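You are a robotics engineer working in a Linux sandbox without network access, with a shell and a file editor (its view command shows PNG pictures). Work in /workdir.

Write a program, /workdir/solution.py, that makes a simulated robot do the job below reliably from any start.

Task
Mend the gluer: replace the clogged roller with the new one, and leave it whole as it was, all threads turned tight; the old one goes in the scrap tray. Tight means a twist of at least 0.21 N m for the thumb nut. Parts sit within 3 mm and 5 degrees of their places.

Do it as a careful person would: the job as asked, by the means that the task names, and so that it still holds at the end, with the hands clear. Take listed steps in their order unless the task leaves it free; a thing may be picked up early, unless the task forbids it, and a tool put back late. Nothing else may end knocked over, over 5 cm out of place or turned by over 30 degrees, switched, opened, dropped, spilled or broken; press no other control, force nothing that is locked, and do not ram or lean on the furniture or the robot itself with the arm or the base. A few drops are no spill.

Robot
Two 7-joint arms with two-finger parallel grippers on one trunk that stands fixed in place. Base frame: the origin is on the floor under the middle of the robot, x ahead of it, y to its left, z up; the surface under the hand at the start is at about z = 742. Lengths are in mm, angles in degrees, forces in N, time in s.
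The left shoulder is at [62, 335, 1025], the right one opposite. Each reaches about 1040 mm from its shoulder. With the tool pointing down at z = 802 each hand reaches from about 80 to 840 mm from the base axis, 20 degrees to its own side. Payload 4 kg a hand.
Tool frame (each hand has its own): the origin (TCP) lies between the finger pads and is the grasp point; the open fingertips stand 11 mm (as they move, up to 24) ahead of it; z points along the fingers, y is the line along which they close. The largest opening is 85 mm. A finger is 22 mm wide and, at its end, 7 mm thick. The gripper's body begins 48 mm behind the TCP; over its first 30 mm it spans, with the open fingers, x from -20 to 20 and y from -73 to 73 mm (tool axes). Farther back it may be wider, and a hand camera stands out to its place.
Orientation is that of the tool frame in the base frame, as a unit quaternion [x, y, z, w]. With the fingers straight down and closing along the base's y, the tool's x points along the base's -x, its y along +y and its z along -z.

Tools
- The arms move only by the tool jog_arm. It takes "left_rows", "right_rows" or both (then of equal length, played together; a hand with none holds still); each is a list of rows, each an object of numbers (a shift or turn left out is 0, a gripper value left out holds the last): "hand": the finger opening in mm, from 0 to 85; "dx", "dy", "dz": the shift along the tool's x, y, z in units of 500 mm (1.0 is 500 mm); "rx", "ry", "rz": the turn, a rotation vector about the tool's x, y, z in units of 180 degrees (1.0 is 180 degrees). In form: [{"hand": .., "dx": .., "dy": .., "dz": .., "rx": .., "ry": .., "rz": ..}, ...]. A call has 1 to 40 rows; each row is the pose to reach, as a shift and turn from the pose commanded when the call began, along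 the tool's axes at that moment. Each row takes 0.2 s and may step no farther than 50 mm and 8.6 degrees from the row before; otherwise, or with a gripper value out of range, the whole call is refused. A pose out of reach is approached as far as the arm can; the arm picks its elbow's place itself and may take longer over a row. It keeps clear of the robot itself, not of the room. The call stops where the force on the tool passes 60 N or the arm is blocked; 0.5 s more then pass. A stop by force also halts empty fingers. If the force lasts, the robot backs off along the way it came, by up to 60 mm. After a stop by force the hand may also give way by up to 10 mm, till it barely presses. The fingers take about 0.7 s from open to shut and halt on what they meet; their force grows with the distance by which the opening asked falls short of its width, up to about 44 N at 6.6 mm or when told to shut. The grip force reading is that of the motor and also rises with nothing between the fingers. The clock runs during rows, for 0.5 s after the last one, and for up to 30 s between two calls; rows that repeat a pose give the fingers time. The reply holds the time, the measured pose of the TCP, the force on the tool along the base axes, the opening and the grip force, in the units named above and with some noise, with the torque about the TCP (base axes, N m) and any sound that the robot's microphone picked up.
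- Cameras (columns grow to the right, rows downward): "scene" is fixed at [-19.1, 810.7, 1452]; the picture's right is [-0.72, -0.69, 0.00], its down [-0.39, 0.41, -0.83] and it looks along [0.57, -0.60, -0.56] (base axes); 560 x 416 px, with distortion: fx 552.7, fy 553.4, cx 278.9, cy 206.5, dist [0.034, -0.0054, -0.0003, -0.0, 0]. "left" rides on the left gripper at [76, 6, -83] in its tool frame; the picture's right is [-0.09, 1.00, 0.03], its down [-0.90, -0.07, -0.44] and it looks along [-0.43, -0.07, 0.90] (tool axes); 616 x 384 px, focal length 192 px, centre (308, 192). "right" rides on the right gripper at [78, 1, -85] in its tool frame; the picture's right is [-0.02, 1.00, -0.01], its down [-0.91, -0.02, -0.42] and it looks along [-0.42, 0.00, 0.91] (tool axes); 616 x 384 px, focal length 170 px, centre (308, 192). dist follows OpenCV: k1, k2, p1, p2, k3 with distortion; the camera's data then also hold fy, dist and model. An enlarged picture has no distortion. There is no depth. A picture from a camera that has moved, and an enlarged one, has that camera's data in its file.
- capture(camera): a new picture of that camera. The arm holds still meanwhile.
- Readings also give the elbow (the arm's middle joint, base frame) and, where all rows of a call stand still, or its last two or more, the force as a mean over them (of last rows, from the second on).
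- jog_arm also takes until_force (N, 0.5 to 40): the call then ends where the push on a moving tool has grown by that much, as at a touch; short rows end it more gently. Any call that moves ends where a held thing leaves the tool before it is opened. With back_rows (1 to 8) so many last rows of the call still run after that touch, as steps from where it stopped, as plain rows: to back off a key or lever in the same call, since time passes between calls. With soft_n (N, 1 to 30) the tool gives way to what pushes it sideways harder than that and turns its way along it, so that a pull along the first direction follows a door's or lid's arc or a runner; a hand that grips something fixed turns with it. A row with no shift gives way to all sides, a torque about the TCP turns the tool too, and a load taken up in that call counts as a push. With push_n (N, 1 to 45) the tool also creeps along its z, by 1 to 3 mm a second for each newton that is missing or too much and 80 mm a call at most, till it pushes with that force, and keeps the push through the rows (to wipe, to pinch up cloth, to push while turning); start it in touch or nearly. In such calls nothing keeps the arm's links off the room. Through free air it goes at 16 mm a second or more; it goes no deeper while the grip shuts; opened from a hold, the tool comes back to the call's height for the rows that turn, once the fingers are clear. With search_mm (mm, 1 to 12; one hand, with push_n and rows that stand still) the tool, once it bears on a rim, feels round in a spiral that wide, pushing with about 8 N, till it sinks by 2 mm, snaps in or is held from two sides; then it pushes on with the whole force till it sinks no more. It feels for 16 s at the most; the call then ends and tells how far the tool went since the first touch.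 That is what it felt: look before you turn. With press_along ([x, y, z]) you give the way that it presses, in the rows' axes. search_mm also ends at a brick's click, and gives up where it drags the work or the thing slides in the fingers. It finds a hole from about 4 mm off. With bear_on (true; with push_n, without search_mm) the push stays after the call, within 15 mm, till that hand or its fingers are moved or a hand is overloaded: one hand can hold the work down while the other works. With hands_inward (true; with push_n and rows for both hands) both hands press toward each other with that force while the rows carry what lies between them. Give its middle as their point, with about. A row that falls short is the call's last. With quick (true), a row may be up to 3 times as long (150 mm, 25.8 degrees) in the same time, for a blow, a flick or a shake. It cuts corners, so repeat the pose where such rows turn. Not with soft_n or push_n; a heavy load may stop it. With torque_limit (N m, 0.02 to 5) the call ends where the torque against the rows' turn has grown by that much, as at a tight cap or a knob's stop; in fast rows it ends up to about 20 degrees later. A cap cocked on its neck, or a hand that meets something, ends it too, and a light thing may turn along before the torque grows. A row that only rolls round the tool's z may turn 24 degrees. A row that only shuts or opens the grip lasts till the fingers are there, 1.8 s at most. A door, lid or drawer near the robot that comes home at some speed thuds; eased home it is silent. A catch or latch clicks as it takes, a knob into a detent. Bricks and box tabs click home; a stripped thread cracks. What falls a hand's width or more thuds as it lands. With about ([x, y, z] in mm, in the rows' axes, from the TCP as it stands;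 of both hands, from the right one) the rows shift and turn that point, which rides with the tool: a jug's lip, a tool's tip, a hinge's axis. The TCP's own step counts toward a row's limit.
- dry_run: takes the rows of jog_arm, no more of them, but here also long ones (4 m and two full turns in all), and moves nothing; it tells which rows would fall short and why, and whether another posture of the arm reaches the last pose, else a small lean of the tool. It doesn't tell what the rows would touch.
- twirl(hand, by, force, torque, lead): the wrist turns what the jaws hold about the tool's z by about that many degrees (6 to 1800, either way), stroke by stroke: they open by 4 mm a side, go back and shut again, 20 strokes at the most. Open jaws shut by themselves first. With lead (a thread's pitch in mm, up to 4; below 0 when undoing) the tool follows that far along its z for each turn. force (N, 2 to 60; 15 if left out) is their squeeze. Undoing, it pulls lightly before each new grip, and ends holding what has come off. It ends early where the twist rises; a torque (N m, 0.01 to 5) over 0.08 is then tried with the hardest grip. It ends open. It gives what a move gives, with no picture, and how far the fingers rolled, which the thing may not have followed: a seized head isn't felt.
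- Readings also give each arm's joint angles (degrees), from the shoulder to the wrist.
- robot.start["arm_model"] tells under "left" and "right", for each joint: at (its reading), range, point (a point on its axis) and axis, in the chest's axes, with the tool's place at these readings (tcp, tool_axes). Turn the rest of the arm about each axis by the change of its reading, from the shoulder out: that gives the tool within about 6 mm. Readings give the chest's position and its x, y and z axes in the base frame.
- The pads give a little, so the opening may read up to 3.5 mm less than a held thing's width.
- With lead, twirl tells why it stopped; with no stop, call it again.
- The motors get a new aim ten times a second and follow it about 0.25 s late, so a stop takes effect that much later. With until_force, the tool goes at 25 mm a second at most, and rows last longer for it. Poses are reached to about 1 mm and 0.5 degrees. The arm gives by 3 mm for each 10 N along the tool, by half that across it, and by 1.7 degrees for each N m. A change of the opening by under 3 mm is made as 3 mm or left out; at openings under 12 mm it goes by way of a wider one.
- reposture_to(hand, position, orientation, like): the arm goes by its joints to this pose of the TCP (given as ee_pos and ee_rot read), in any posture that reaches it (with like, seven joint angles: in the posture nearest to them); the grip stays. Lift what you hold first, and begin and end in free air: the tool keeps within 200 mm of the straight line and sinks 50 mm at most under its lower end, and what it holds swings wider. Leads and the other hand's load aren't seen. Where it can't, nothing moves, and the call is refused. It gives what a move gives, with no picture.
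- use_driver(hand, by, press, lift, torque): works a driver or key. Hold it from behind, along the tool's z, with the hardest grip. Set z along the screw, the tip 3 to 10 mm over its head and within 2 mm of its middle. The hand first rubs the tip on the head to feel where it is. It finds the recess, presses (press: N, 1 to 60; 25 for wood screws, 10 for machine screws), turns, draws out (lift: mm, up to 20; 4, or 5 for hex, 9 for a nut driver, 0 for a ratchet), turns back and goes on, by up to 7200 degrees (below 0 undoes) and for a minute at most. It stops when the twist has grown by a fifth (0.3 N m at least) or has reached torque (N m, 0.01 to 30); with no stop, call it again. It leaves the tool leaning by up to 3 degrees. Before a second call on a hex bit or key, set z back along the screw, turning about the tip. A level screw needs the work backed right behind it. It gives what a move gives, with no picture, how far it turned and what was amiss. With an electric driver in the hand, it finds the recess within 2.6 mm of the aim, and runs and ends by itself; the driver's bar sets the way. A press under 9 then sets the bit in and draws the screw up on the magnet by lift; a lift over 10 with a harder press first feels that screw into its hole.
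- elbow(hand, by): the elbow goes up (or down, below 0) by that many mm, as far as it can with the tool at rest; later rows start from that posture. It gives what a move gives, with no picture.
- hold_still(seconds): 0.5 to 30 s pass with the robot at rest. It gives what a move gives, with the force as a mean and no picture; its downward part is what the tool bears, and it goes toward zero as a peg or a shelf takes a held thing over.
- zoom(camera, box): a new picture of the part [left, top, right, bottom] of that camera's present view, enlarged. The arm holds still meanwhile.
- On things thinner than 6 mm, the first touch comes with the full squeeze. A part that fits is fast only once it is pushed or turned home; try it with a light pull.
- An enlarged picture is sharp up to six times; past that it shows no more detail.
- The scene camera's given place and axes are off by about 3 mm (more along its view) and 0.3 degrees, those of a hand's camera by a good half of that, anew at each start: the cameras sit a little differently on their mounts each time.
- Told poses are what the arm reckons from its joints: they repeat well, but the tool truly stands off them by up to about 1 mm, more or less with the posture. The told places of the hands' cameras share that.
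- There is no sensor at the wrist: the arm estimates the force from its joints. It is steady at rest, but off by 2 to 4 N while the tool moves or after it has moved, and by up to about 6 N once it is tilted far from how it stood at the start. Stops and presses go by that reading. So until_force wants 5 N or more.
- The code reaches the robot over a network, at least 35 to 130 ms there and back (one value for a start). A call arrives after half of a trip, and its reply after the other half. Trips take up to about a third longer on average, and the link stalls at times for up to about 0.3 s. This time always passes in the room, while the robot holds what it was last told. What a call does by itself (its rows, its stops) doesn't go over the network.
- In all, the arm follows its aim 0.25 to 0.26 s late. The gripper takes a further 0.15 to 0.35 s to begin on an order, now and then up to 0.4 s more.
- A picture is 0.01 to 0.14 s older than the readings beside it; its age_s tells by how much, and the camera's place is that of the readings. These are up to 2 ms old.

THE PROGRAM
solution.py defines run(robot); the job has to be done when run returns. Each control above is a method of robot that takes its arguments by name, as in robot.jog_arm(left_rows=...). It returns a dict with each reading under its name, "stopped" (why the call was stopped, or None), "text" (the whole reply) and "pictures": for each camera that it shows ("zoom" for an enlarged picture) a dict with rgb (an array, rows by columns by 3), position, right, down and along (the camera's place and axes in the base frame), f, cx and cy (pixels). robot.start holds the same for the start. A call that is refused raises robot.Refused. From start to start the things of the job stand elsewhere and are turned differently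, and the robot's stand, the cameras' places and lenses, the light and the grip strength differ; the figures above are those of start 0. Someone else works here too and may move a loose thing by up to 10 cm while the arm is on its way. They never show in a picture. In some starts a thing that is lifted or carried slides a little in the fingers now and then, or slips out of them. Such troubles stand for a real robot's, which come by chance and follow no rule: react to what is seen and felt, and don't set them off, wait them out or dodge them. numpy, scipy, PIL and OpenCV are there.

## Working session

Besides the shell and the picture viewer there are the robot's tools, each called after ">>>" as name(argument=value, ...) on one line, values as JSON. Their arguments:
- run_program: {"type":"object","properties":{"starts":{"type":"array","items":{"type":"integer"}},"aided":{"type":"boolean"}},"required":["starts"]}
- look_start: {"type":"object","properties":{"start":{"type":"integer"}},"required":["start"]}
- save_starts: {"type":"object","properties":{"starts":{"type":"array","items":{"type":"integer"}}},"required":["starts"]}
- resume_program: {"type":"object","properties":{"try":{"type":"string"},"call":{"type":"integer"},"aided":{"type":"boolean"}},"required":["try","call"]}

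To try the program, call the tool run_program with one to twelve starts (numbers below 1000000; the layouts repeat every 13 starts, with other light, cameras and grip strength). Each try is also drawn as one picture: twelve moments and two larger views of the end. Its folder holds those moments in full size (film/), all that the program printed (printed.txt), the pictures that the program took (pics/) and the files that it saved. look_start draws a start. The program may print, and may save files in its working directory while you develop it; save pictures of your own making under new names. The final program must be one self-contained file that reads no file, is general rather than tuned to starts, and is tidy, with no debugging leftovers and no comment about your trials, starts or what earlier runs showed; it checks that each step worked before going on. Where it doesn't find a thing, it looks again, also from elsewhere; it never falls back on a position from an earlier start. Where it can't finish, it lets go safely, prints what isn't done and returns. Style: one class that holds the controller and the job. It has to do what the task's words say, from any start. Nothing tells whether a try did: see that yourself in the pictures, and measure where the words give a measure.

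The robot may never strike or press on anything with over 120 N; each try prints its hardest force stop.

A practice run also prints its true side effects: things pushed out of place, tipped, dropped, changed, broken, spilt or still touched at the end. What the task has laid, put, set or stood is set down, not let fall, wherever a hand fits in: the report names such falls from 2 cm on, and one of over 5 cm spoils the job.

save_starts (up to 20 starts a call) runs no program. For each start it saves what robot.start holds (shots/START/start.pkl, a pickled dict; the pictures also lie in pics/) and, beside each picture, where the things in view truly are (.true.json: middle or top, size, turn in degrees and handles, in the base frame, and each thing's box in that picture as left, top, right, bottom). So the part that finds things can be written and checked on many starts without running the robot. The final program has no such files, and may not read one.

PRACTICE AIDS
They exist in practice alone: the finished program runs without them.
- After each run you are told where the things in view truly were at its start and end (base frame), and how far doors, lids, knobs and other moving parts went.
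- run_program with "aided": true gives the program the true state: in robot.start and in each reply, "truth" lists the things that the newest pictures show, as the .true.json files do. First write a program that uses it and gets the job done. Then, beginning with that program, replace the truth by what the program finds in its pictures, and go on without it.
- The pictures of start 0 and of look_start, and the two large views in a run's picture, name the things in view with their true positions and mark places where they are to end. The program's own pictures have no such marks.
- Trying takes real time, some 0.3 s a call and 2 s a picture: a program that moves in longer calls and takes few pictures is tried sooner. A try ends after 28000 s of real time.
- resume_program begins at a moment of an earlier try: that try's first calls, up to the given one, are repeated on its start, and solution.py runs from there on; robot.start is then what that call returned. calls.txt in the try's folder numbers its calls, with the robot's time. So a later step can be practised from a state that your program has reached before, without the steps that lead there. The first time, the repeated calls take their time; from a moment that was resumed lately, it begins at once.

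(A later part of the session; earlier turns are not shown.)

View /workdir/v/a.png

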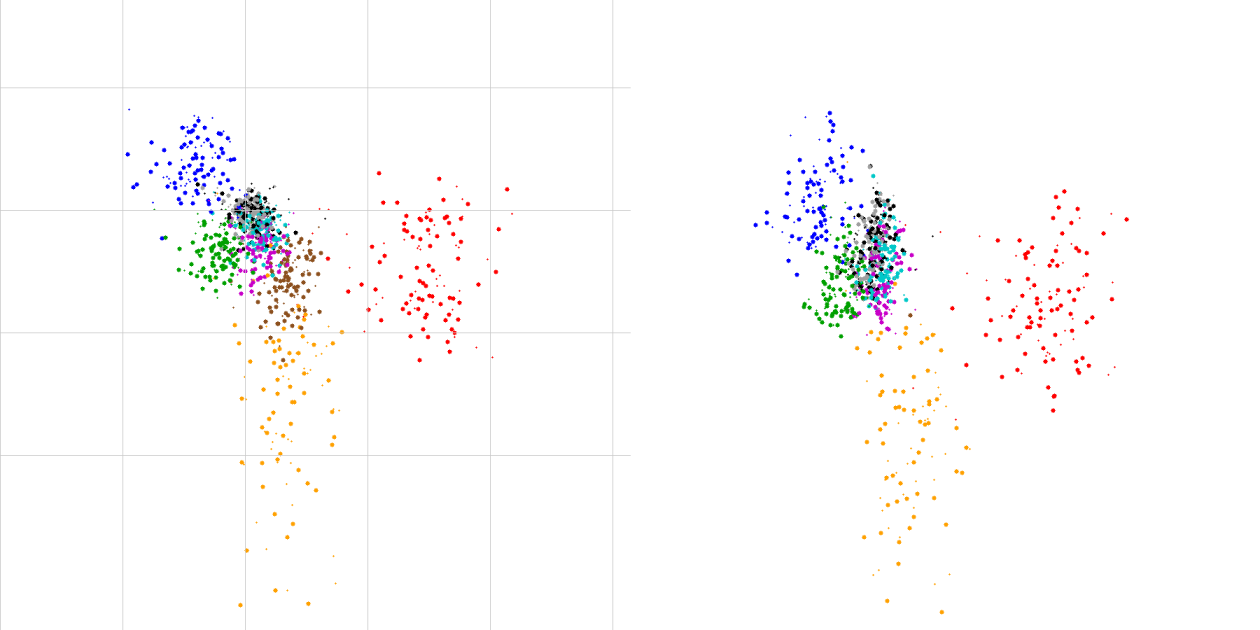

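```bash
cd /workdir && ls && cat src/10_geometry.py src/20_solids.py
```

```text
dev
pics
runs
shots
solution.py
src
start0
v
"""Mends the bench gluer: takes it apart, swaps the clogged roller for the new one and builds it up again.

Things are found by fitting solid models to the edges and colours in the pictures. Lengths are in mm, angles in
degrees, and a pose is a 4 x 4 matrix in the base frame.
"""
from itertools import product
from types import SimpleNamespace as Record

import cv2
import numpy as np
from scipy import ndimage
from scipy.spatial import ConvexHull
from scipy.spatial.transform import Rotation


# ---------------------------------------------------------------------------------------------------------- poses

def shift(x=0.0, y=0.0, z=0.0):
    pose = np.eye(4)
    pose[:3, 3] = x, y, z
    return pose


def turn(x=0.0, y=0.0, z=0.0):
    """The pose that turns by this rotation vector."""
    pose = np.eye(4)
    pose[:3, :3] = cv2.Rodrigues(np.radians([x, y, z]))[0]
    return pose


def turn_about(point, vector):
    return shift(*point) @ turn(*vector) @ shift(*-np.asarray(point))


def rotation_of(pose):
    return Rotation.from_matrix(pose[:3, :3]).as_rotvec(degrees=True)


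def inverse(pose):
    return np.linalg.inv(pose)


def apply(pose, points):
    return np.asarray(points, float) @ pose[:3, :3].T + pose[:3, 3]


def unit(vectors):
    return vectors / np.maximum(np.linalg.norm(vectors, axis=-1, keepdims=True), 1e-12)


def length(vector):
    return float(np.linalg.norm(vector))


def wrap(angle, period=360.0):
    return (angle + period / 2) % period - period / 2


def heading(vector):
    return float(np.degrees(np.arctan2(vector[1], vector[0])))


def swing(start, end):
    """The shortest rotation vector that takes one direction into another."""
    axis = np.cross(start, end)
    return unit(axis) * np.degrees(np.arctan2(length(axis), np.dot(start, end)))


# --------------------------------------------------------------------------------------------------- solid models

COLOURS = GREEN, BLUE, ORANGE, RED, BLACK, GREY, PLAIN = range(7)


def loft(lower, upper, colour, fillet=0.0):
    """The convex solid between two polygons with equally many corners."""
    lower, upper = np.asarray(lower, float), np.asarray(upper, float)
    count = len(lower)
    after = np.roll(np.arange(count), -1)
    faces = [np.array([lower[i], lower[j], upper[j], upper[i]]) for i, j in enumerate(after)] + [lower, upper]
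    corners = np.vstack([lower, upper])
    normals = unit(np.array([np.cross(face, np.roll(face, -1, axis=0)).sum(0) for face in faces]))
    middles = np.array([face.mean(0) for face in faces])
    normals *= np.sign(((middles - corners.mean(0)) * normals).sum(1))[:, None]
    edges = []
    for i, j in enumerate(after):
        edges += [(lower[i], lower[j], i, count), (upper[i], upper[j], i, count + 1), (lower[j], upper[j], i, j)]
    return Record(faces=faces, normals=normals, offsets=(normals * middles).sum(1), edges=edges, corners=corners,
                  colour=colour, fillet=fillet)


def ring(axis, level, polygon):
    return np.insert(np.asarray(polygon, float), axis, level, axis=1)


def prism(axis, span, polygon, colour, fillet=0.0):
    return loft(ring(axis, span[0], polygon), ring(axis, span[1], polygon), colour, fillet)


def box(x, y, z, colour, fillet=0.0):
    return prism(2, z, [(x[0], y[0]), (x[1], y[0]), (x[1], y[1]), (x[0], y[1])], colour, fillet)


def circle(radius, sides):
    angles = np.arange(sides) * 2 * np.pi / sides
    return radius * np.column_stack([np.cos(angles), np.sin(angles)])


def turned(axis, span, radii, colour, centre=(0.0, 0.0), sides=32):
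    """A cylinder (one radius) or a cone (two)."""
    ends = [ring(axis, level, circle(radius, sides) + centre) for level, radius in zip(span, np.resize(radii, 2))]
    return loft(*ends, colour)


def inside(solids, points):
    within = np.zeros(len(points), bool)
    for solid in solids:
        within |= (points @ solid.normals.T < solid.offsets).all(1)
    return within


def edge_samples(solids, spacing):
    """Rows of point, tangent, the two faces' normals and fillet along all edges that are not flush or buried."""
    rows = []
    for solid in solids:
        for start, end, first, second in solid.edges:
            count = max(1, round(length(end - start) / spacing))
            rest = np.r_[unit(end - start), solid.normals[first], solid.normals[second], solid.fillet]
            points = start + np.outer((np.arange(count) + 0.5) / count, end - start)
            rows.append(np.hstack([points, np.tile(rest, (count, 1))]))
    rows = np.vstack(rows)
    point, first, second = rows[:, :3], rows[:, 6:9], rows[:, 9:12]
    cosine = (first * second).sum(1, keepdims=True)
    flush = np.zeros(len(rows), bool)
    for one, other in ((first, second), (second, first)):
        beyond = point + 0.2 * unit(other - cosine * one)
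        flush |= inside(solids, beyond - 0.03 * one) & ~inside(solids, beyond + 0.03 * one)
    return rows[~flush | (cosine[:, 0] > 0.8)]


def face_samples(solids, spacing):
    """Rows of point, normal and colour, spread over the faces that have a telling colour."""
    random = np.random.default_rng(0)
    rows = [np.empty((0, 7))]
    for solid in solids:
        for face, normal in zip(solid.faces if solid.colour != PLAIN else [], solid.normals):
            area = length(np.cross(face, np.roll(face, -1, axis=0)).sum(0)) / 2
            count = int(area / spacing ** 2 + random.random())
            a, b = random.uniform(0.08, 0.92, (2, count, 1))
            p, q, r, s = face[np.arange(4) * len(face) // 4]
            points = (1 - b) * ((1 - a) * p + a * q) + b * ((1 - a) * s + a * r)
            rows.append(np.hstack([points, np.tile(np.r_[normal, solid.colour], (count, 1))]))
    return np.vstack(rows)


def make_shape(solids, spacing, scale=1.0):
    solids = [loft(solid.faces[-2] * scale, solid.faces[-1] * scale, solid.colour, solid.fillet) for solid in solids]
    return Record(solids=solids, edges=edge_samples(solids, spacing), faces=face_samples(solids, 3 * spacing),
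                  corners=np.vstack([solid.corners for solid in solids]))


def hidden(bodies, eye, points):
    """Which points are hidden from the eye by any of the bodies, each a pair of shape and pose."""
    covered = np.zeros(len(points), bool)
    for shape, pose in bodies:
        back = inverse(pose)
        origin = apply(back, eye)
        rays = (apply(back, points) - origin).astype(np.float32)
        for solid in shape.solids:
            slope = rays @ solid.normals.T.astype(np.float32)
            slope[slope == 0] = 1e-9
            crossing = (solid.offsets - 0.15 - solid.normals @ origin).astype(np.float32) / slope
            covered |= np.where(slope < 0, crossing, 0).max(1, initial=0) < np.where(slope > 0, crossing, 1).min(
                1, initial=1)
    return covered
```

```bash
cd /workdir && cat src/30_parts.py src/40_vision.py && cat dev/lib.py dev/base.py dev/m.py && ls dev runs
```

```text
# ------------------------------------------------------------------------------------- the gluer, at nominal size
# Its frame: x along the rollers, y toward the motor, z up from the bench under the middle of the rollers.

WALL_X, WALL_TOP, STRAP_TOP = 76.5, 100.5, 108.2
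STUD_Y, STUD_TOP, PITCH = 45.3, 121.3, 1.25
ROLLER_RADIUS, NUT_HEIGHT = 20.7, 19.0


def frame_solids():
    solids = [box((-113.2, 113.2), (-80.2, 141.7), (0, 10.9), GREEN, 1.5),
              box((-70.9, 70.9), (-54.2, 54.2), (10.9, 15), PLAIN),
              turned(0, (-64, 40.6), 30, BLUE, (103.9, 43.8)),
              turned(0, (40.6, 47.3), (30, 23.4), BLUE, (103.9, 43.8)),
              box((-96.2, -66.2), (80.7, 129.3), (10.9, 63.3), ORANGE, 3),
              box((-96.6, -82.8), (-18.8, 80.7), (10.9, 34.1), ORANGE, 3)]
    cheek = np.array([(9.9, 37.9), (58.5, 37.9), (58.5, WALL_TOP), (12.85, WALL_TOP), (9.9, 97.55)])
    for side in (1, -1):
        wall, stud = (side * 70.9, side * 82.15), (side * WALL_X, side * STUD_Y)
        solids += [box(wall, (-58.5, 58.5), (10.9, 37.9), GREEN, 0.7),
                   prism(0, wall, cheek, GREEN, 0.7),
                   prism(0, wall, cheek * [-1, 1], GREEN, 0.7),
                   turned(2, (WALL_TOP, STUD_TOP - 0.9), 3.72, PLAIN, stud, 16),
                   turned(2, (STUD_TOP - 0.9, STUD_TOP), (3.72, 2.82), PLAIN, stud, 16),
                   box((-70.9, 70.9), (side * 54.2, side * 57.1), (10.9, 43.6), PLAIN)]
    return solids


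def roller_solids(colour):
    solids = [turned(0, (-50.2, 50.2), ROLLER_RADIUS, colour, sides=40)]
    for side in (1, -1):
        solids += [turned(0, (side * 50.2, side * 52.05), (ROLLER_RADIUS, 18.85), colour, sides=40),
                   turned(0, (side * 52.05, side * 65.2), 5.66, PLAIN, sides=16),
                   turned(0, (side * 65.2, side * 68.0), 12.6, PLAIN, sides=28),
                   turned(0, (side * 68.0, side * 82.3), 9.4, GREY, sides=24)]
    return solids


def spacer_solids():
    """The block that slides in a wall's slot, its two flanges, and the tab that points outward along x."""
    return [box((-6.35, 6.35), (-9.35, 9.35), (-12.35, 12.35), GREY, 0.5),
            box((-10.2, -6.35), (-14.1, 14.1), (-6.7, 6.7), GREY, 0.3),
            box((6.35, 10.2), (-14.1, 14.1), (-6.7, 6.7), GREY, 0.3),
            box((6.35, 30.9), (-6.55, 6.55), (-12.35, 12.35), GREY, 1.2)]


def bridge_solids():
    solids = [box((-84.3, 84.3), (-7.45, 7.45), (14.1, 31.1), GREY, 1.5)]
    strap = np.array([(66.2, 16.1), (86.9, 16.1), (86.9, 55.9), (84.4, 58.4), (68.7, 58.4), (66.2, 55.9)])
    for side in (1, -1):
        solids += [box((side * 71.1, side * 84.3), (-7.45, 7.45), (7.7, 14.1), GREY, 0.7),
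                   box((side * 70.9, side * 86.9), (-16.1, 16.1), (0, 7.7), GREY),
                   prism(2, (0, 7.7), strap * [side, 1], GREY),
                   prism(2, (0, 7.7), strap * [side, -1], GREY),
                   turned(2, (-0.05, 7.75), 4.7, PLAIN, (side * WALL_X, side * STUD_Y), 24)]
    return solids


def nut_solids():
    top = NUT_HEIGHT / 2
    return [turned(2, (-top, -3.4), 10.1, BLACK, sides=24),
            turned(2, (-3.4, top), 13.2, BLACK, sides=50),
            turned(2, (-top - 0.05, top + 0.05), 4.05, PLAIN)]


def fingertip(opening):
    """How far the fingertips stand ahead of the TCP."""
    return np.sqrt(57.15 ** 2 - (opening / 2 - 5.3) ** 2) - 33.0


def hand_solids(opening):
    """The gripper in its tool frame, a little oversize."""
    tip, inner = fingertip(opening), opening / 2 - 0.7
    finger = np.array([(inner, tip + 1), (inner + 9.5, tip + 1), (inner + 17, tip - 10), (inner + 17, tip - 40),
                       (inner, tip - 40)])
    links = np.array([(inner, tip - 37), (inner + 23, tip - 33), (inner + 43, -55), (2, -62), (2, -52)])
    solids = [box((-38, 38), (-50, 50), (-150, -72), PLAIN), box((-21, 21), (-30, 30), (-80, -50), PLAIN)]
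    for side in (1, -1):
        solids += [prism(0, (-12.5, 12.5), finger * [side, 1], PLAIN), prism(0, (-21, 21), links * [side, 1], PLAIN)]
    return solids


# ------------------------------------------------------------------------------------------ fitting to the edges

def make_view(picture, offset=np.eye(4), screens=()):
    """A picture with its camera, moved by the offset; screens are the bodies that are known to stand in the way."""
    camera = np.eye(4)
    camera[:3] = np.column_stack([picture[key] for key in ("right", "down", "along", "position")])
    camera[:3, :3] = Rotation.from_matrix(camera[:3, :3]).as_matrix()
    camera = offset @ camera
    rgb = np.ascontiguousarray(picture["rgb"])
    return Record(rgb=rgb, smooth=cv2.GaussianBlur(rgb.astype(np.float32), (0, 0), 1.0), eye=camera[:3, 3],
                  axes=camera[:3, :3], f=picture["f"], centre=np.array([picture["cx"], picture["cy"]]) - 0.5,
                  size=np.array(rgb.shape[1::-1]), screens=list(screens), cues=None)


def project(view, points):
    """Pixels and depths of points."""
    local = (np.asarray(points) - view.eye) @ view.axes
    depth = np.maximum(local[..., 2], 1.0)
    return view.centre + view.f * local[..., :2] / depth[..., None], depth


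def on_level(view, pixels, level):
    """Where the rays through these pixels meet the horizontal plane at that height."""
    rays = np.insert((np.asarray(pixels, float) - view.centre) / view.f, 2, 1.0, axis=-1) @ view.axes.T
    return view.eye + rays * ((level - view.eye[2]) / np.minimum(rays[..., 2:], -1e-3))


def in_sight(view, points, bodies=()):
    pixels, _ = project(view, points)
    seen = ((pixels > 3) & (pixels < view.size - 4)).all(1)
    seen[seen] = ~hidden([*bodies, *view.screens], view.eye, points[seen])
    return seen


def outline(shape, pose, view, others=()):
    """Points and tangents of the silhouettes and creases that the view shows of a shape."""
    point, tangent, first, second, fillet = np.split(shape.edges, [3, 6, 9, 12], axis=1)
    sight = unit(apply(inverse(pose), view.eye) - point)
    front = (first * sight).sum(1) > 0, (second * sight).sum(1) > 0
    cosine = (first * second).sum(1, keepdims=True)
    silhouette = front[0] != front[1]
    keep = silhouette | (front[0] & (cosine[:, 0] < 0.8))
    keep[keep] = in_sight(view, apply(pose, point[keep]), [(shape, pose), *others])
    grazing = unit(np.cross(tangent, sight))
    grazing *= np.sign((grazing * (first + second)).sum(1, keepdims=True))
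    outward = np.where(silhouette[:, None], grazing, unit(first + second))
    rounded = point + fillet * (outward - (first + second) / (1 + cosine))
    return apply(pose, rounded[keep]), tangent[keep] @ pose[:3, :3].T


def across(view, points, tangents):
    """Pixels, depths and the edges' normals in the picture."""
    pixels, depth = project(view, points)
    along = unit(project(view, points + 0.1 * tangents)[0] - pixels)
    return pixels, depth, along[:, ::-1] * [-1, 1]


def sample(image, pixels):
    x, y = np.moveaxis(pixels.astype(np.float32), -1, 0)
    return cv2.remap(image, x, y, cv2.INTER_LINEAR, borderMode=cv2.BORDER_REPLICATE)


def nearby_edges(view, pixels, normals, span):
    """The strongest edges along each normal within span pixels: their offsets, and strengths between 0 and 1."""
    steps = np.arange(-span - 2, span + 3)
    line = pixels[:, None] + steps[None, :, None] * normals[:, None]
    side = (normals[:, ::-1] * [1, -1])[:, None]
    profile = np.mean([sample(view.smooth, line + k * side) for k in (-3, -1.5, 0, 1.5, 3)], axis=0)
    change = profile[:, 2:] - profile[:, :-2]
    grey = change.mean(2)
    slope = np.sqrt(grey ** 2 + 2 * ((change - grey[..., None]) ** 2).sum(2))
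    left, middle, right = slope[:, :-2], slope[:, 1:-1], slope[:, 2:]
    offsets = steps[2:-2] + 0.5 * (right - left) / np.maximum(2 * middle - left - right, 1e-6)
    contrast = np.where((middle > left) & (middle >= right), middle / (profile[:, 2:-2].mean(2) + 40), 0)
    best = np.argsort(-contrast, axis=1)[:, :4]
    contrast = np.take_along_axis(contrast, best, 1)
    return np.clip(np.take_along_axis(offsets, best, 1), -99, 99), contrast ** 2 / (contrast ** 2 + 0.06 ** 2)


def edge_evidence(shape, pose, view, others, reach):
    """For the outline's points: the direction across the edge, and how far that way the picture has edges."""
    points, tangents = outline(shape, pose, view, others)
    if len(points) < 8:
        return None
    pixels, depth, normals = across(view, points, tangents)
    grain = depth / view.f
    offsets, strength = nearby_edges(view, pixels, normals, int(np.clip(reach / np.median(grain), 4, 40)))
    slant = -((pixels - view.centre) * normals).sum(1) / view.f
    return Record(points=points, direction=np.column_stack([normals, slant]) @ view.axes.T,
                  offsets=offsets * grain[:, None], strength=strength, grain=grain)


def robust_step(evidence, jacobian, drift, spread, reach):
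    """The change of the parameters that lays the outline on the edges; drift is what they have changed so far."""
    offsets, strength, grain = (np.concatenate([getattr(part, key) for part in evidence])
                                for key in ("offsets", "strength", "grain"))
    stiffness = np.diag(1 / np.maximum(spread, 1e-4) ** 2)
    trust = min(1.0, 40 * len(evidence) / len(grain)) / (0.1 ** 2 + (0.5 * grain) ** 2)
    step = np.zeros(len(spread))
    for width in np.geomspace(reach / 2, reach / 6, 6):
        misses = offsets - (jacobian @ step)[:, None]
        votes = strength * np.exp(-0.5 * (misses / np.maximum(width, 0.8 * grain)[:, None]) ** 2)
        total = votes.sum(1)
        aim = (votes * offsets).sum(1) / np.maximum(total, 1e-12)
        weighted = jacobian.T * (trust * total / (total + 0.3))
        step = np.linalg.solve(weighted @ jacobian + stiffness, weighted @ aim - stiffness @ drift)
    misses = (offsets - (jacobian @ step)[:, None]) / np.maximum(0.5, 1.2 * grain)[:, None]
    return step, float((strength * np.exp(-0.5 * misses ** 2)).max(1).mean())


def fit(shape, pose, views, spread, reach=4.0, others=(), frame=None):
    """Refines a pose that is good to about reach. Returns it with the share of the outline that lies on edges.

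    spread tells how far the shape may shift along, and turn about, the axes of the frame (its own, if none).
    """
    frame = pose if frame is None else frame
    drift, support = np.zeros(6), 0.0
    for span in [*np.geomspace(max(reach, 1.5), 1.5, 2 + int(np.log2(max(reach, 1.5)))), 1.2]:
        evidence = [part for part in (edge_evidence(shape, pose, view, others, span) for view in views) if part]
        if not evidence:
            return pose, 0.0
        points = apply(inverse(frame), np.vstack([part.points for part in evidence]))
        direction = np.vstack([part.direction for part in evidence]) @ frame[:3, :3]
        jacobian = np.hstack([direction, np.radians(np.cross(points, direction))])
        step, support = robust_step(evidence, jacobian, drift, np.asarray(spread, float), span)
        motion = frame @ shift(*step[:3]) @ turn(*step[3:]) @ inverse(frame)
        pose, frame, drift = motion @ pose, motion @ frame, drift + step
    return pose, support


import pickle,sys,json,os,glob
for _f in sorted(glob.glob('/workdir/src/*.py')): exec(compile(open(_f).read(),_f,'exec'))
np.set_printoptions(precision=2,suppress=True,linewidth=200)
def draw(v,bodies,sc=1.0,name=''):
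    im=cv2.resize(v.rgb[:,:,::-1],None,fx=sc,fy=sc,interpolation=cv2.INTER_CUBIC)
    for i,(sh,p) in enumerate(bodies):
        P,_=outline(sh,p,v,bodies[:i]+bodies[i+1:])
        for u in project(v,P)[0]:
            u=((u+0.5)*sc-0.5); cv2.circle(im,tuple(np.round(u*16).astype(int)),10,[(0,255,255),(255,0,255),(0,0,255),(255,255,0)][i%4],-1,cv2.LINE_AA,4)
    cv2.putText(im,name,(4,14),0,0.5,(0,255,255),1)
    return im
def sheet(ims,cols,out):
    H=max(i.shape[0] for i in ims); W=max(i.shape[1] for i in ims)
    ims=[np.pad(i,((0,H-i.shape[0]),(0,W-i.shape[1]),(0,0))) for i in ims]
    while len(ims)%cols: ims.append(ims[0]*0)
    cv2.imwrite(out,np.vstack([np.hstack(ims[i:i+cols]) for i in range(0,len(ims),cols)]))
def start(i): return pickle.load(open(f'/workdir/shots/{i}/start.pkl','rb'))
def truth(i):
    out={}
    for j in range(i%13,40,13):
        for c in ('scene','left','right'):
            for t in json.load(open(f'/workdir/shots/{j}/pics/000_{c}.true.json'))['things']:
                if 'centre' in t: out.setdefault(t['name'],t)
    b=out['bridge bar']; s=(b['size'][0]/174+out['new roller']['size'][0]/166.4)/2
    return out,shift(b['centre'][0],b['centre'][1],b['centre'][2]-115.8*s)@turn(z=b['yaw']),s
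import numpy as np, cv2, pickle
from scipy.spatial.transform import Rotation as Rot

def Rz(d):
    return Rot.from_euler('z', d, degrees=True).as_matrix()
DOWN = np.diag([-1.0, 1.0, -1.0])
def down(yaw=0.0):
    return Rz(yaw) @ DOWN

class B:
    def __init__(s, robot):
        s.r = robot; s.st = dict(robot.start); s.n = 0
        s.cmd = {h: s.pose(h) for h in ('left', 'right')}
        s.truth = {}
        s.note(robot.start)
    def note(s, rep):
        for k, v in rep.items():
            s.st[k] = v
        return rep
    def pose(s, h):
        return np.array(s.st[h + '_ee_pos'], float), Rot.from_quat(s.st[h + '_ee_rot']).as_matrix()
    def rows(s, h, p, R, step=45., turn=8., hand=None, minrows=1):
        p0, R0 = s.cmd[h]
        d = R0.T @ (np.array(p, float) - p0); rv = Rot.from_matrix(R0.T @ R).as_rotvec(degrees=True)
        n = max(minrows, int(np.ceil(max(np.linalg.norm(d) / step, np.linalg.norm(rv) / turn))))
        out = []
        for i in range(1, n + 1):
            a = i / n
            row = dict(zip(('dx', 'dy', 'dz', 'rx', 'ry', 'rz'), map(float, np.r_[d * a / 500, rv * a / 180])))
            if hand is not None: row['hand'] = float(hand)
            out.append(row)
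        return out
    def move(s, h, p, R=None, step=45., turn=8., hand=None, hold=0, **kw):
        if R is None: R = s.cmd[h][1]
        rows = s.rows(h, p, R, step, turn, hand)
        rows += [rows[-1]] * hold
        rep = s.note(s.r.jog_arm(**{h + '_rows': rows}, **kw))
        if rep['stopped'] or any(k in kw for k in ('push_n', 'soft_n')):
            s.cmd[h] = s.pose(h)
        else:
            s.cmd[h] = (np.array(p, float), R)
        q, Q = s.pose(h)
        print(h, 'move', np.round(p, 1), 'err', np.round(q - p, 2), np.round(Rot.from_matrix(Q @ R.T).as_rotvec(degrees=True), 2), 'F', rep[h + '_force'], rep[h+'_moment'], 'w', rep[h + '_grip_width'], rep[h+'_grasp_force'], 'stop', rep['stopped'], 't', rep['clock'])
        return rep
    def grip(s, h, w, **kw):
        return s.move(h, s.cmd[h][0], hand=w, **kw)
    def save(s, pic, name):
        pickle.dump(pic, open(f'{name}.pkl', 'wb'))
        cv2.imwrite(f'{name}.png', pic['rgb'][:, :, ::-1])
    def cap(s, cam, name=None):
        rep = s.note(s.r.capture(camera=cam)); pic = rep['pictures'][cam]
        if name: s.save(dict(pic, truth=rep.get('truth')), name)
        return pic
    def zoom(s, cam, box, name=None):
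        rep = s.note(s.r.zoom(camera=cam, box=[int(b) for b in box])); pic = rep['pictures']['zoom']
        if name: s.save(dict(pic, truth=rep.get('truth')), name)
        return pic
    def things(s, name):
        return [t for t in s.st['truth'] if t['name'] == name]

def proj(pic, P):
    d = np.asarray(P, float) - pic['position']
    z = d @ pic['along']
    return np.stack([pic['cx'] + pic['f'] * (d @ pic['right']) / z, pic['cy'] + pic['f'] * (d @ pic['down']) / z], -1)
def short(rep,h):
    return {k:v for k,v in rep.items() if k not in('text','truth','pictures','arm_model') and not k.startswith('chest') and not k.startswith('right' if h=='left' else 'left')}
def shot(b,h,P,r,name):
    p=b.cap(h); u=proj(p,P); s=r*p['f']/((np.array(P)-p['position'])@p['along']); s=max(s,32)
    u=np.clip(u,[s*1.6,s],[616-s*1.6,384-s])
    b.zoom(h,[u[0]-s*1.6,u[1]-s,u[0]+s*1.6,u[1]+s],name)
import sys, cv2, numpy as np
# montage: m.py out cols scale files...
out, cols, sc = sys.argv[1], int(sys.argv[2]), float(sys.argv[3])
ims = []
for f in sys.argv[4:]:
    im = cv2.imread(f)
    im = cv2.resize(im, None, fx=sc, fy=sc, interpolation=cv2.INTER_CUBIC if sc > 1 else cv2.INTER_AREA)
    cv2.putText(im, '/'.join(f.split('/')[-3:]).replace('.png','').replace('runs/','').replace('pics/',''), (4, 14), 0, 0.45, (0, 255, 255), 1)
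    ims.append(im)
H = max(i.shape[0] for i in ims); W = max(i.shape[1] for i in ims)
rows = -(-len(ims) // cols)
M = np.zeros((rows * H, cols * W, 3), np.uint8)
for k, im in enumerate(ims):
    M[(k // cols) * H:(k // cols) * H + im.shape[0], (k % cols) * W:(k % cols) * W + im.shape[1]] = im
cv2.imwrite(out, M)
dev:
base.py
bundle.py
c1.py
c2.pkl
c2.py
cal.py
col.py
dims.json
e1.py
e2.py
e3.py
e4.py
e5.py
e6.py
e7.py
lib.py
m.py
pmodel.py
top.py

runs:
002_start0
003_start0
004_start0
005_start0
006_start0
007_start0
008_start0
```

```bash
cd /workdir && python dev/m.py v/a.png 4 0.85 $(for i in 0 1 2 3 4 5 6 7 8 9 10 11 12; do echo shots/$i/pics/000_scene.png; done) && python dev/m.py v/b.png 4 0.78 $(for i in 0 1 2 3 4 5 6 7 8 9 10 11 12; do echo shots/$i/pics/000_left.png; done) && python dev/m.py v/c.png 4 0.78 $(for i in 0 1 2 3 4 5 6 7 8 9 10 11 12; do echo shots/$i/pics/000_right.png; done); cat dev/bundle.py dev/cal.py; ls runs/*; ls shots/0 shots/0/pics
```

```text
exec(open('dev/cal.py').read().split("if __name__")[0])
if os.path.exists('dev/dims.json'): D.update(json.load(open('dev/dims.json')))
from scipy.spatial import cKDTree
import copy
def bundle(bodies,obs,keys,reaches,mnt,free_mount=False,sp=2.0,vs=(0.3,0.05),dsig=3.):
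    """bodies: name->[builder(d), pose, spread]; obs: list of (view, group, [names])"""
    names=list(bodies); groups=sorted({o[1] for o in obs}); gx={g:np.zeros(6) for g in groups}
    nk=len(keys); N=nk+6*len(names)+6+6*len(groups)
    spread=np.r_[[dsig]*nk,np.concatenate([bodies[n][2] for n in names]),[3,3,3,.3,.3,.3] if free_mount else [0]*6,np.tile([vs[0]]*3+[vs[1]]*3,len(groups))]
    drift=np.zeros(N); base={id(o[0]):o[0].tool@mount for o in obs}
    for reach in reaches:
        sh={};dE={};cache={}
        for n in names:
            f=bodies[n][0]
            if f not in cache:
                s=make_shape(f(D),sp); d=np.zeros((len(s.edges),3,nk))
                for k,key in enumerate(keys):
                    for eps in (1e-3,-1e-3):
                        so=f({**D,key:D[key]+eps})
                        if np.allclose(np.vstack([x.corners for x in so]),s.corners,atol=1e-9,rtol=0): break
                        e=edge_samples(so,sp)
                        if e.shape==s.edges.shape and abs(e[:,:3]-s.edges[:,:3]).max()<0.01: d[:,:,k]=(e[:,:3]-s.edges[:,:3])/eps; break
                cache[f]=(s,d,cKDTree(s.edges[:,:3]))
            sh[n]=cache[f]
        ev=[];J=[]
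        for v,g,ns in obs:
            C0=base[id(v)]; A=v.tool.copy(); A[:3,3]=C0[:3,3]; m=mnt+gx[g]
            C=A@shift(*m[:3])@turn(*m[3:])@inverse(A)@C0; v.eye=C[:3,3]; v.axes=C[:3,:3]
            for n in ns:
                P=bodies[n][1]
                e=edge_evidence(sh[n][0],P,v,[(sh[o][0],bodies[o][1]) for o in ns if o!=n],reach)
                if not e: continue
                lp=apply(inverse(P),e.points); ld=e.direction@P[:3,:3]; idx=sh[n][2].query(lp)[1]
                j=np.zeros((len(lp),N)); j[:,:nk]=np.einsum('ni,nik->nk',ld,sh[n][1][idx])
                i=nk+6*names.index(n); j[:,i:i+6]=np.hstack([ld,np.radians(np.cross(lp,ld))])
                cp=apply(inverse(A),e.points); cd=e.direction@A[:3,:3]; jc=-np.hstack([cd,np.radians(np.cross(cp,cd))])
                i=nk+6*len(names); j[:,i:i+6]=jc
                if g!='fixed': i+=6+6*groups.index(g); j[:,i:i+6]=jc
                ev.append(e);J.append(j)
        st,sup=robust_step(ev,np.vstack(J),drift,spread,reach); drift+=st; drift[:nk]=0
        for k,key in enumerate(keys): D[key]+=st[k]
        for i,n in enumerate(names):
            s=st[nk+6*i:][:6]; bodies[n][1]=bodies[n][1]@shift(*s[:3])@turn(*s[3:])
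        i=nk+6*len(names); mnt+=st[i:i+6]
        for k,g in enumerate(groups): gx[g]+=st[i+6+6*k:][:6]
    print('support',round(sup,3),{k:round(float(D[k]),2) for k in keys}); print('mount',mnt)
    for n in names: print(n,bodies[n][1][:3,3],Rotation.from_matrix(bodies[n][1][:3,:3]).as_euler('ZYX',degrees=True))
    print('groups rms',np.sqrt(np.mean(np.array(list(gx.values()))**2,0)))
    return [draw(v,[(sh[n][0],bodies[n][1]) for n in ns],1.0) for v,g,ns in obs]
def store(): json.dump({k:float(v) for k,v in D.items()},open('dev/dims.json','w'))
import pickle,sys,json,os
for f in ('src/10_geometry.py','src/20_solids.py','src/40_vision.py','dev/pmodel.py'): exec(open(f).read())
np.set_printoptions(precision=2,suppress=True,linewidth=200)
s0=pickle.load(open('shots/0/start.pkl','rb'))
def campose(v):
    C=np.eye(4); C[:3,:3]=v.axes; C[:3,3]=v.eye; return C
T0=np.eye(4); T0[:3,:3]=Rotation.from_quat(s0['left_ee_rot']).as_matrix(); T0[:3,3]=s0['left_ee_pos']
mount=inverse(T0)@campose(make_view(s0['pictures']['left']))
def load(name,w):
    r,n=name.split('/')
    v=make_view(pickle.load(open(f'runs/{r}_start0/{n}.pkl','rb'))); v.tool=campose(v)@inverse(mount); v.w=w; v.name=name
    v.screens=[(Record(solids=hand_solids(w)),v.tool)]
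    return v
def draw(v,bodies,sc=1.5):
    im=cv2.resize(v.rgb[:,:,::-1],None,fx=sc,fy=sc,interpolation=cv2.INTER_CUBIC)
    for i,(sh,p) in enumerate(bodies):
        P,_=outline(sh,p,v,bodies[:i]+bodies[i+1:])
        for u in project(v,P)[0]:
            u=((u+0.5)*sc-0.5); cv2.circle(im,tuple(np.round(u*16).astype(int)),14,[(0,255,255),(255,0,255),(0,0,255),(255,255,0)][i%4],-1,cv2.LINE_AA,4)
    cv2.putText(im,getattr(v,'name',''),(4,14),0,0.5,(0,255,255),1)
    return im
def sheet(ims,cols,out):
    while len(ims)%cols: ims.append(ims[0]*0)
    cv2.imwrite(out,np.vstack([np.hstack(ims[i:i+cols]) for i in range(0,len(ims),cols)]))
if __name__=='__main__':
    G=shift(450.7,154.7,742.3)@turn(z=-89.8)
    F=make_shape(frame_solids(D),2.5)
    vs=[load('006/'+n,85.3) for n in ('e0','e1','e2','e3','e5','e6')]
    ims=[]
    for v in vs:
        g,s=fit(F,G,[v],[2,2,2,.1,.1,.3],4); print(g[:3,3],s)
        ims.append(draw(v,[(F,g)]))
    sheet(ims,2,'v/a.png')
runs/002_start0:
calls.txt
film
film.png
g0.pkl
g0.png
g1.pkl
g1.png
g2.pkl
g2.png
g3.pkl
g3.png
g4.pkl
g4.png
g5.pkl
g5.png
l0.pkl
l0.png
l1.pkl
l1.png
l2.pkl
l2.png
l30.pkl
l30.png
l31.pkl
l31.png
leaf0.pkl
leaf0.png
pics
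printed.txt
sc.pkl
sc.png
solution.py
z0.pkl
z0.png
z1.pkl
z1.png
z2.pkl
z2.png
z3.pkl
z3.png
z4.pkl
z4.png
z5.pkl
z5.png

runs/003_start0:
a0.pkl
a0.png
a1.pkl
a1.png
a2.pkl
a2.png
a3.pkl
a3.png
a4.pkl
a4.png
a5.pkl
a5.png
calls.txt
film
film.png
pics
printed.txt
solution.py

runs/004_start0:
a0.pkl
a0.png
a1.pkl
a1.png
a5.pkl
a5.png
a6.pkl
a6.png
a7.pkl
a7.png
a8.pkl
a8.png
calls.txt
film
film.png
pics
printed.txt
solution.py

runs/005_start0:
br_g.pkl
br_g.png
br_l.pkl
br_l.png
br_t.pkl
br_t.png
calls.txt
film
film.png
nobridge.pkl
nobridge.png
nonuts.pkl
nonuts.png
nopr.pkl
nopr.png
nut_t.pkl
nut_t.png
pics
pr_g.pkl
pr_g.png
pr_t.pkl
pr_t.png
printed.txt
sc1.pkl
sc1.png
sc2.pkl
sc2.png
sc3.pkl
sc3.png
sc4.pkl
sc4.png
sc5.pkl
sc5.png
sc6.pkl
sc6.png
solution.py
sp1.pkl
sp1.png
stud1.pkl
stud1.png

runs/006_start0:
calls.txt
cr_g.pkl
cr_g.png
cr_l.pkl
cr_l.png
e0.pkl
e0.png
e0a.pkl
e0a.png
e0b.pkl
e0b.png
e1.pkl
e1.png
e1a.pkl
e1a.png
e1b.pkl
e1b.png
e2.pkl
e2.png
e2a.pkl
e2a.png
e2b.pkl
e2b.png
e3.pkl
e3.png
e3a.pkl
e3a.png
e3b.pkl
e3b.png
e4.pkl
e4.png
e4a.pkl
e4a.png
e4b.pkl
e4b.png
e5.pkl
e5.png
e5a.pkl
e5a.png
e5b.pkl
e5b.png
e6.pkl
e6.png
e6a.pkl
e6a.png
e6b.pkl
e6b.png
film
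film.png
nr.pkl
nr.png
nr2.pkl
nr2.png
pics
printed.txt
s1_g.pkl
s1_g.png
s1_l.pkl
s1_l.png
s1_t.pkl
s1_t.png
s1_t2.pkl
s1_t2.png
s2_a.pkl
s2_a.png
s2_g.pkl
s2_g.png
s2_l.pkl
s2_l.png
s2_t.pkl
s2_t.png
sc1.pkl
sc1.png
sc2.pkl
sc2.png
solution.py
tray.pkl
tray.png

runs/007_start0:
calls.txt
film
film.png
pics
printed.txt
solution.py

runs/008_start0:
calls.txt
film
film.png
pics
printed.txt
solution.py
shots/0:
pics
start.pkl

shots/0/pics:
000_left.json
000_left.png
000_left.true.json
000_right.json
000_right.png
000_right.true.json
000_scene.json
000_scene.png
000_scene.true.json
```

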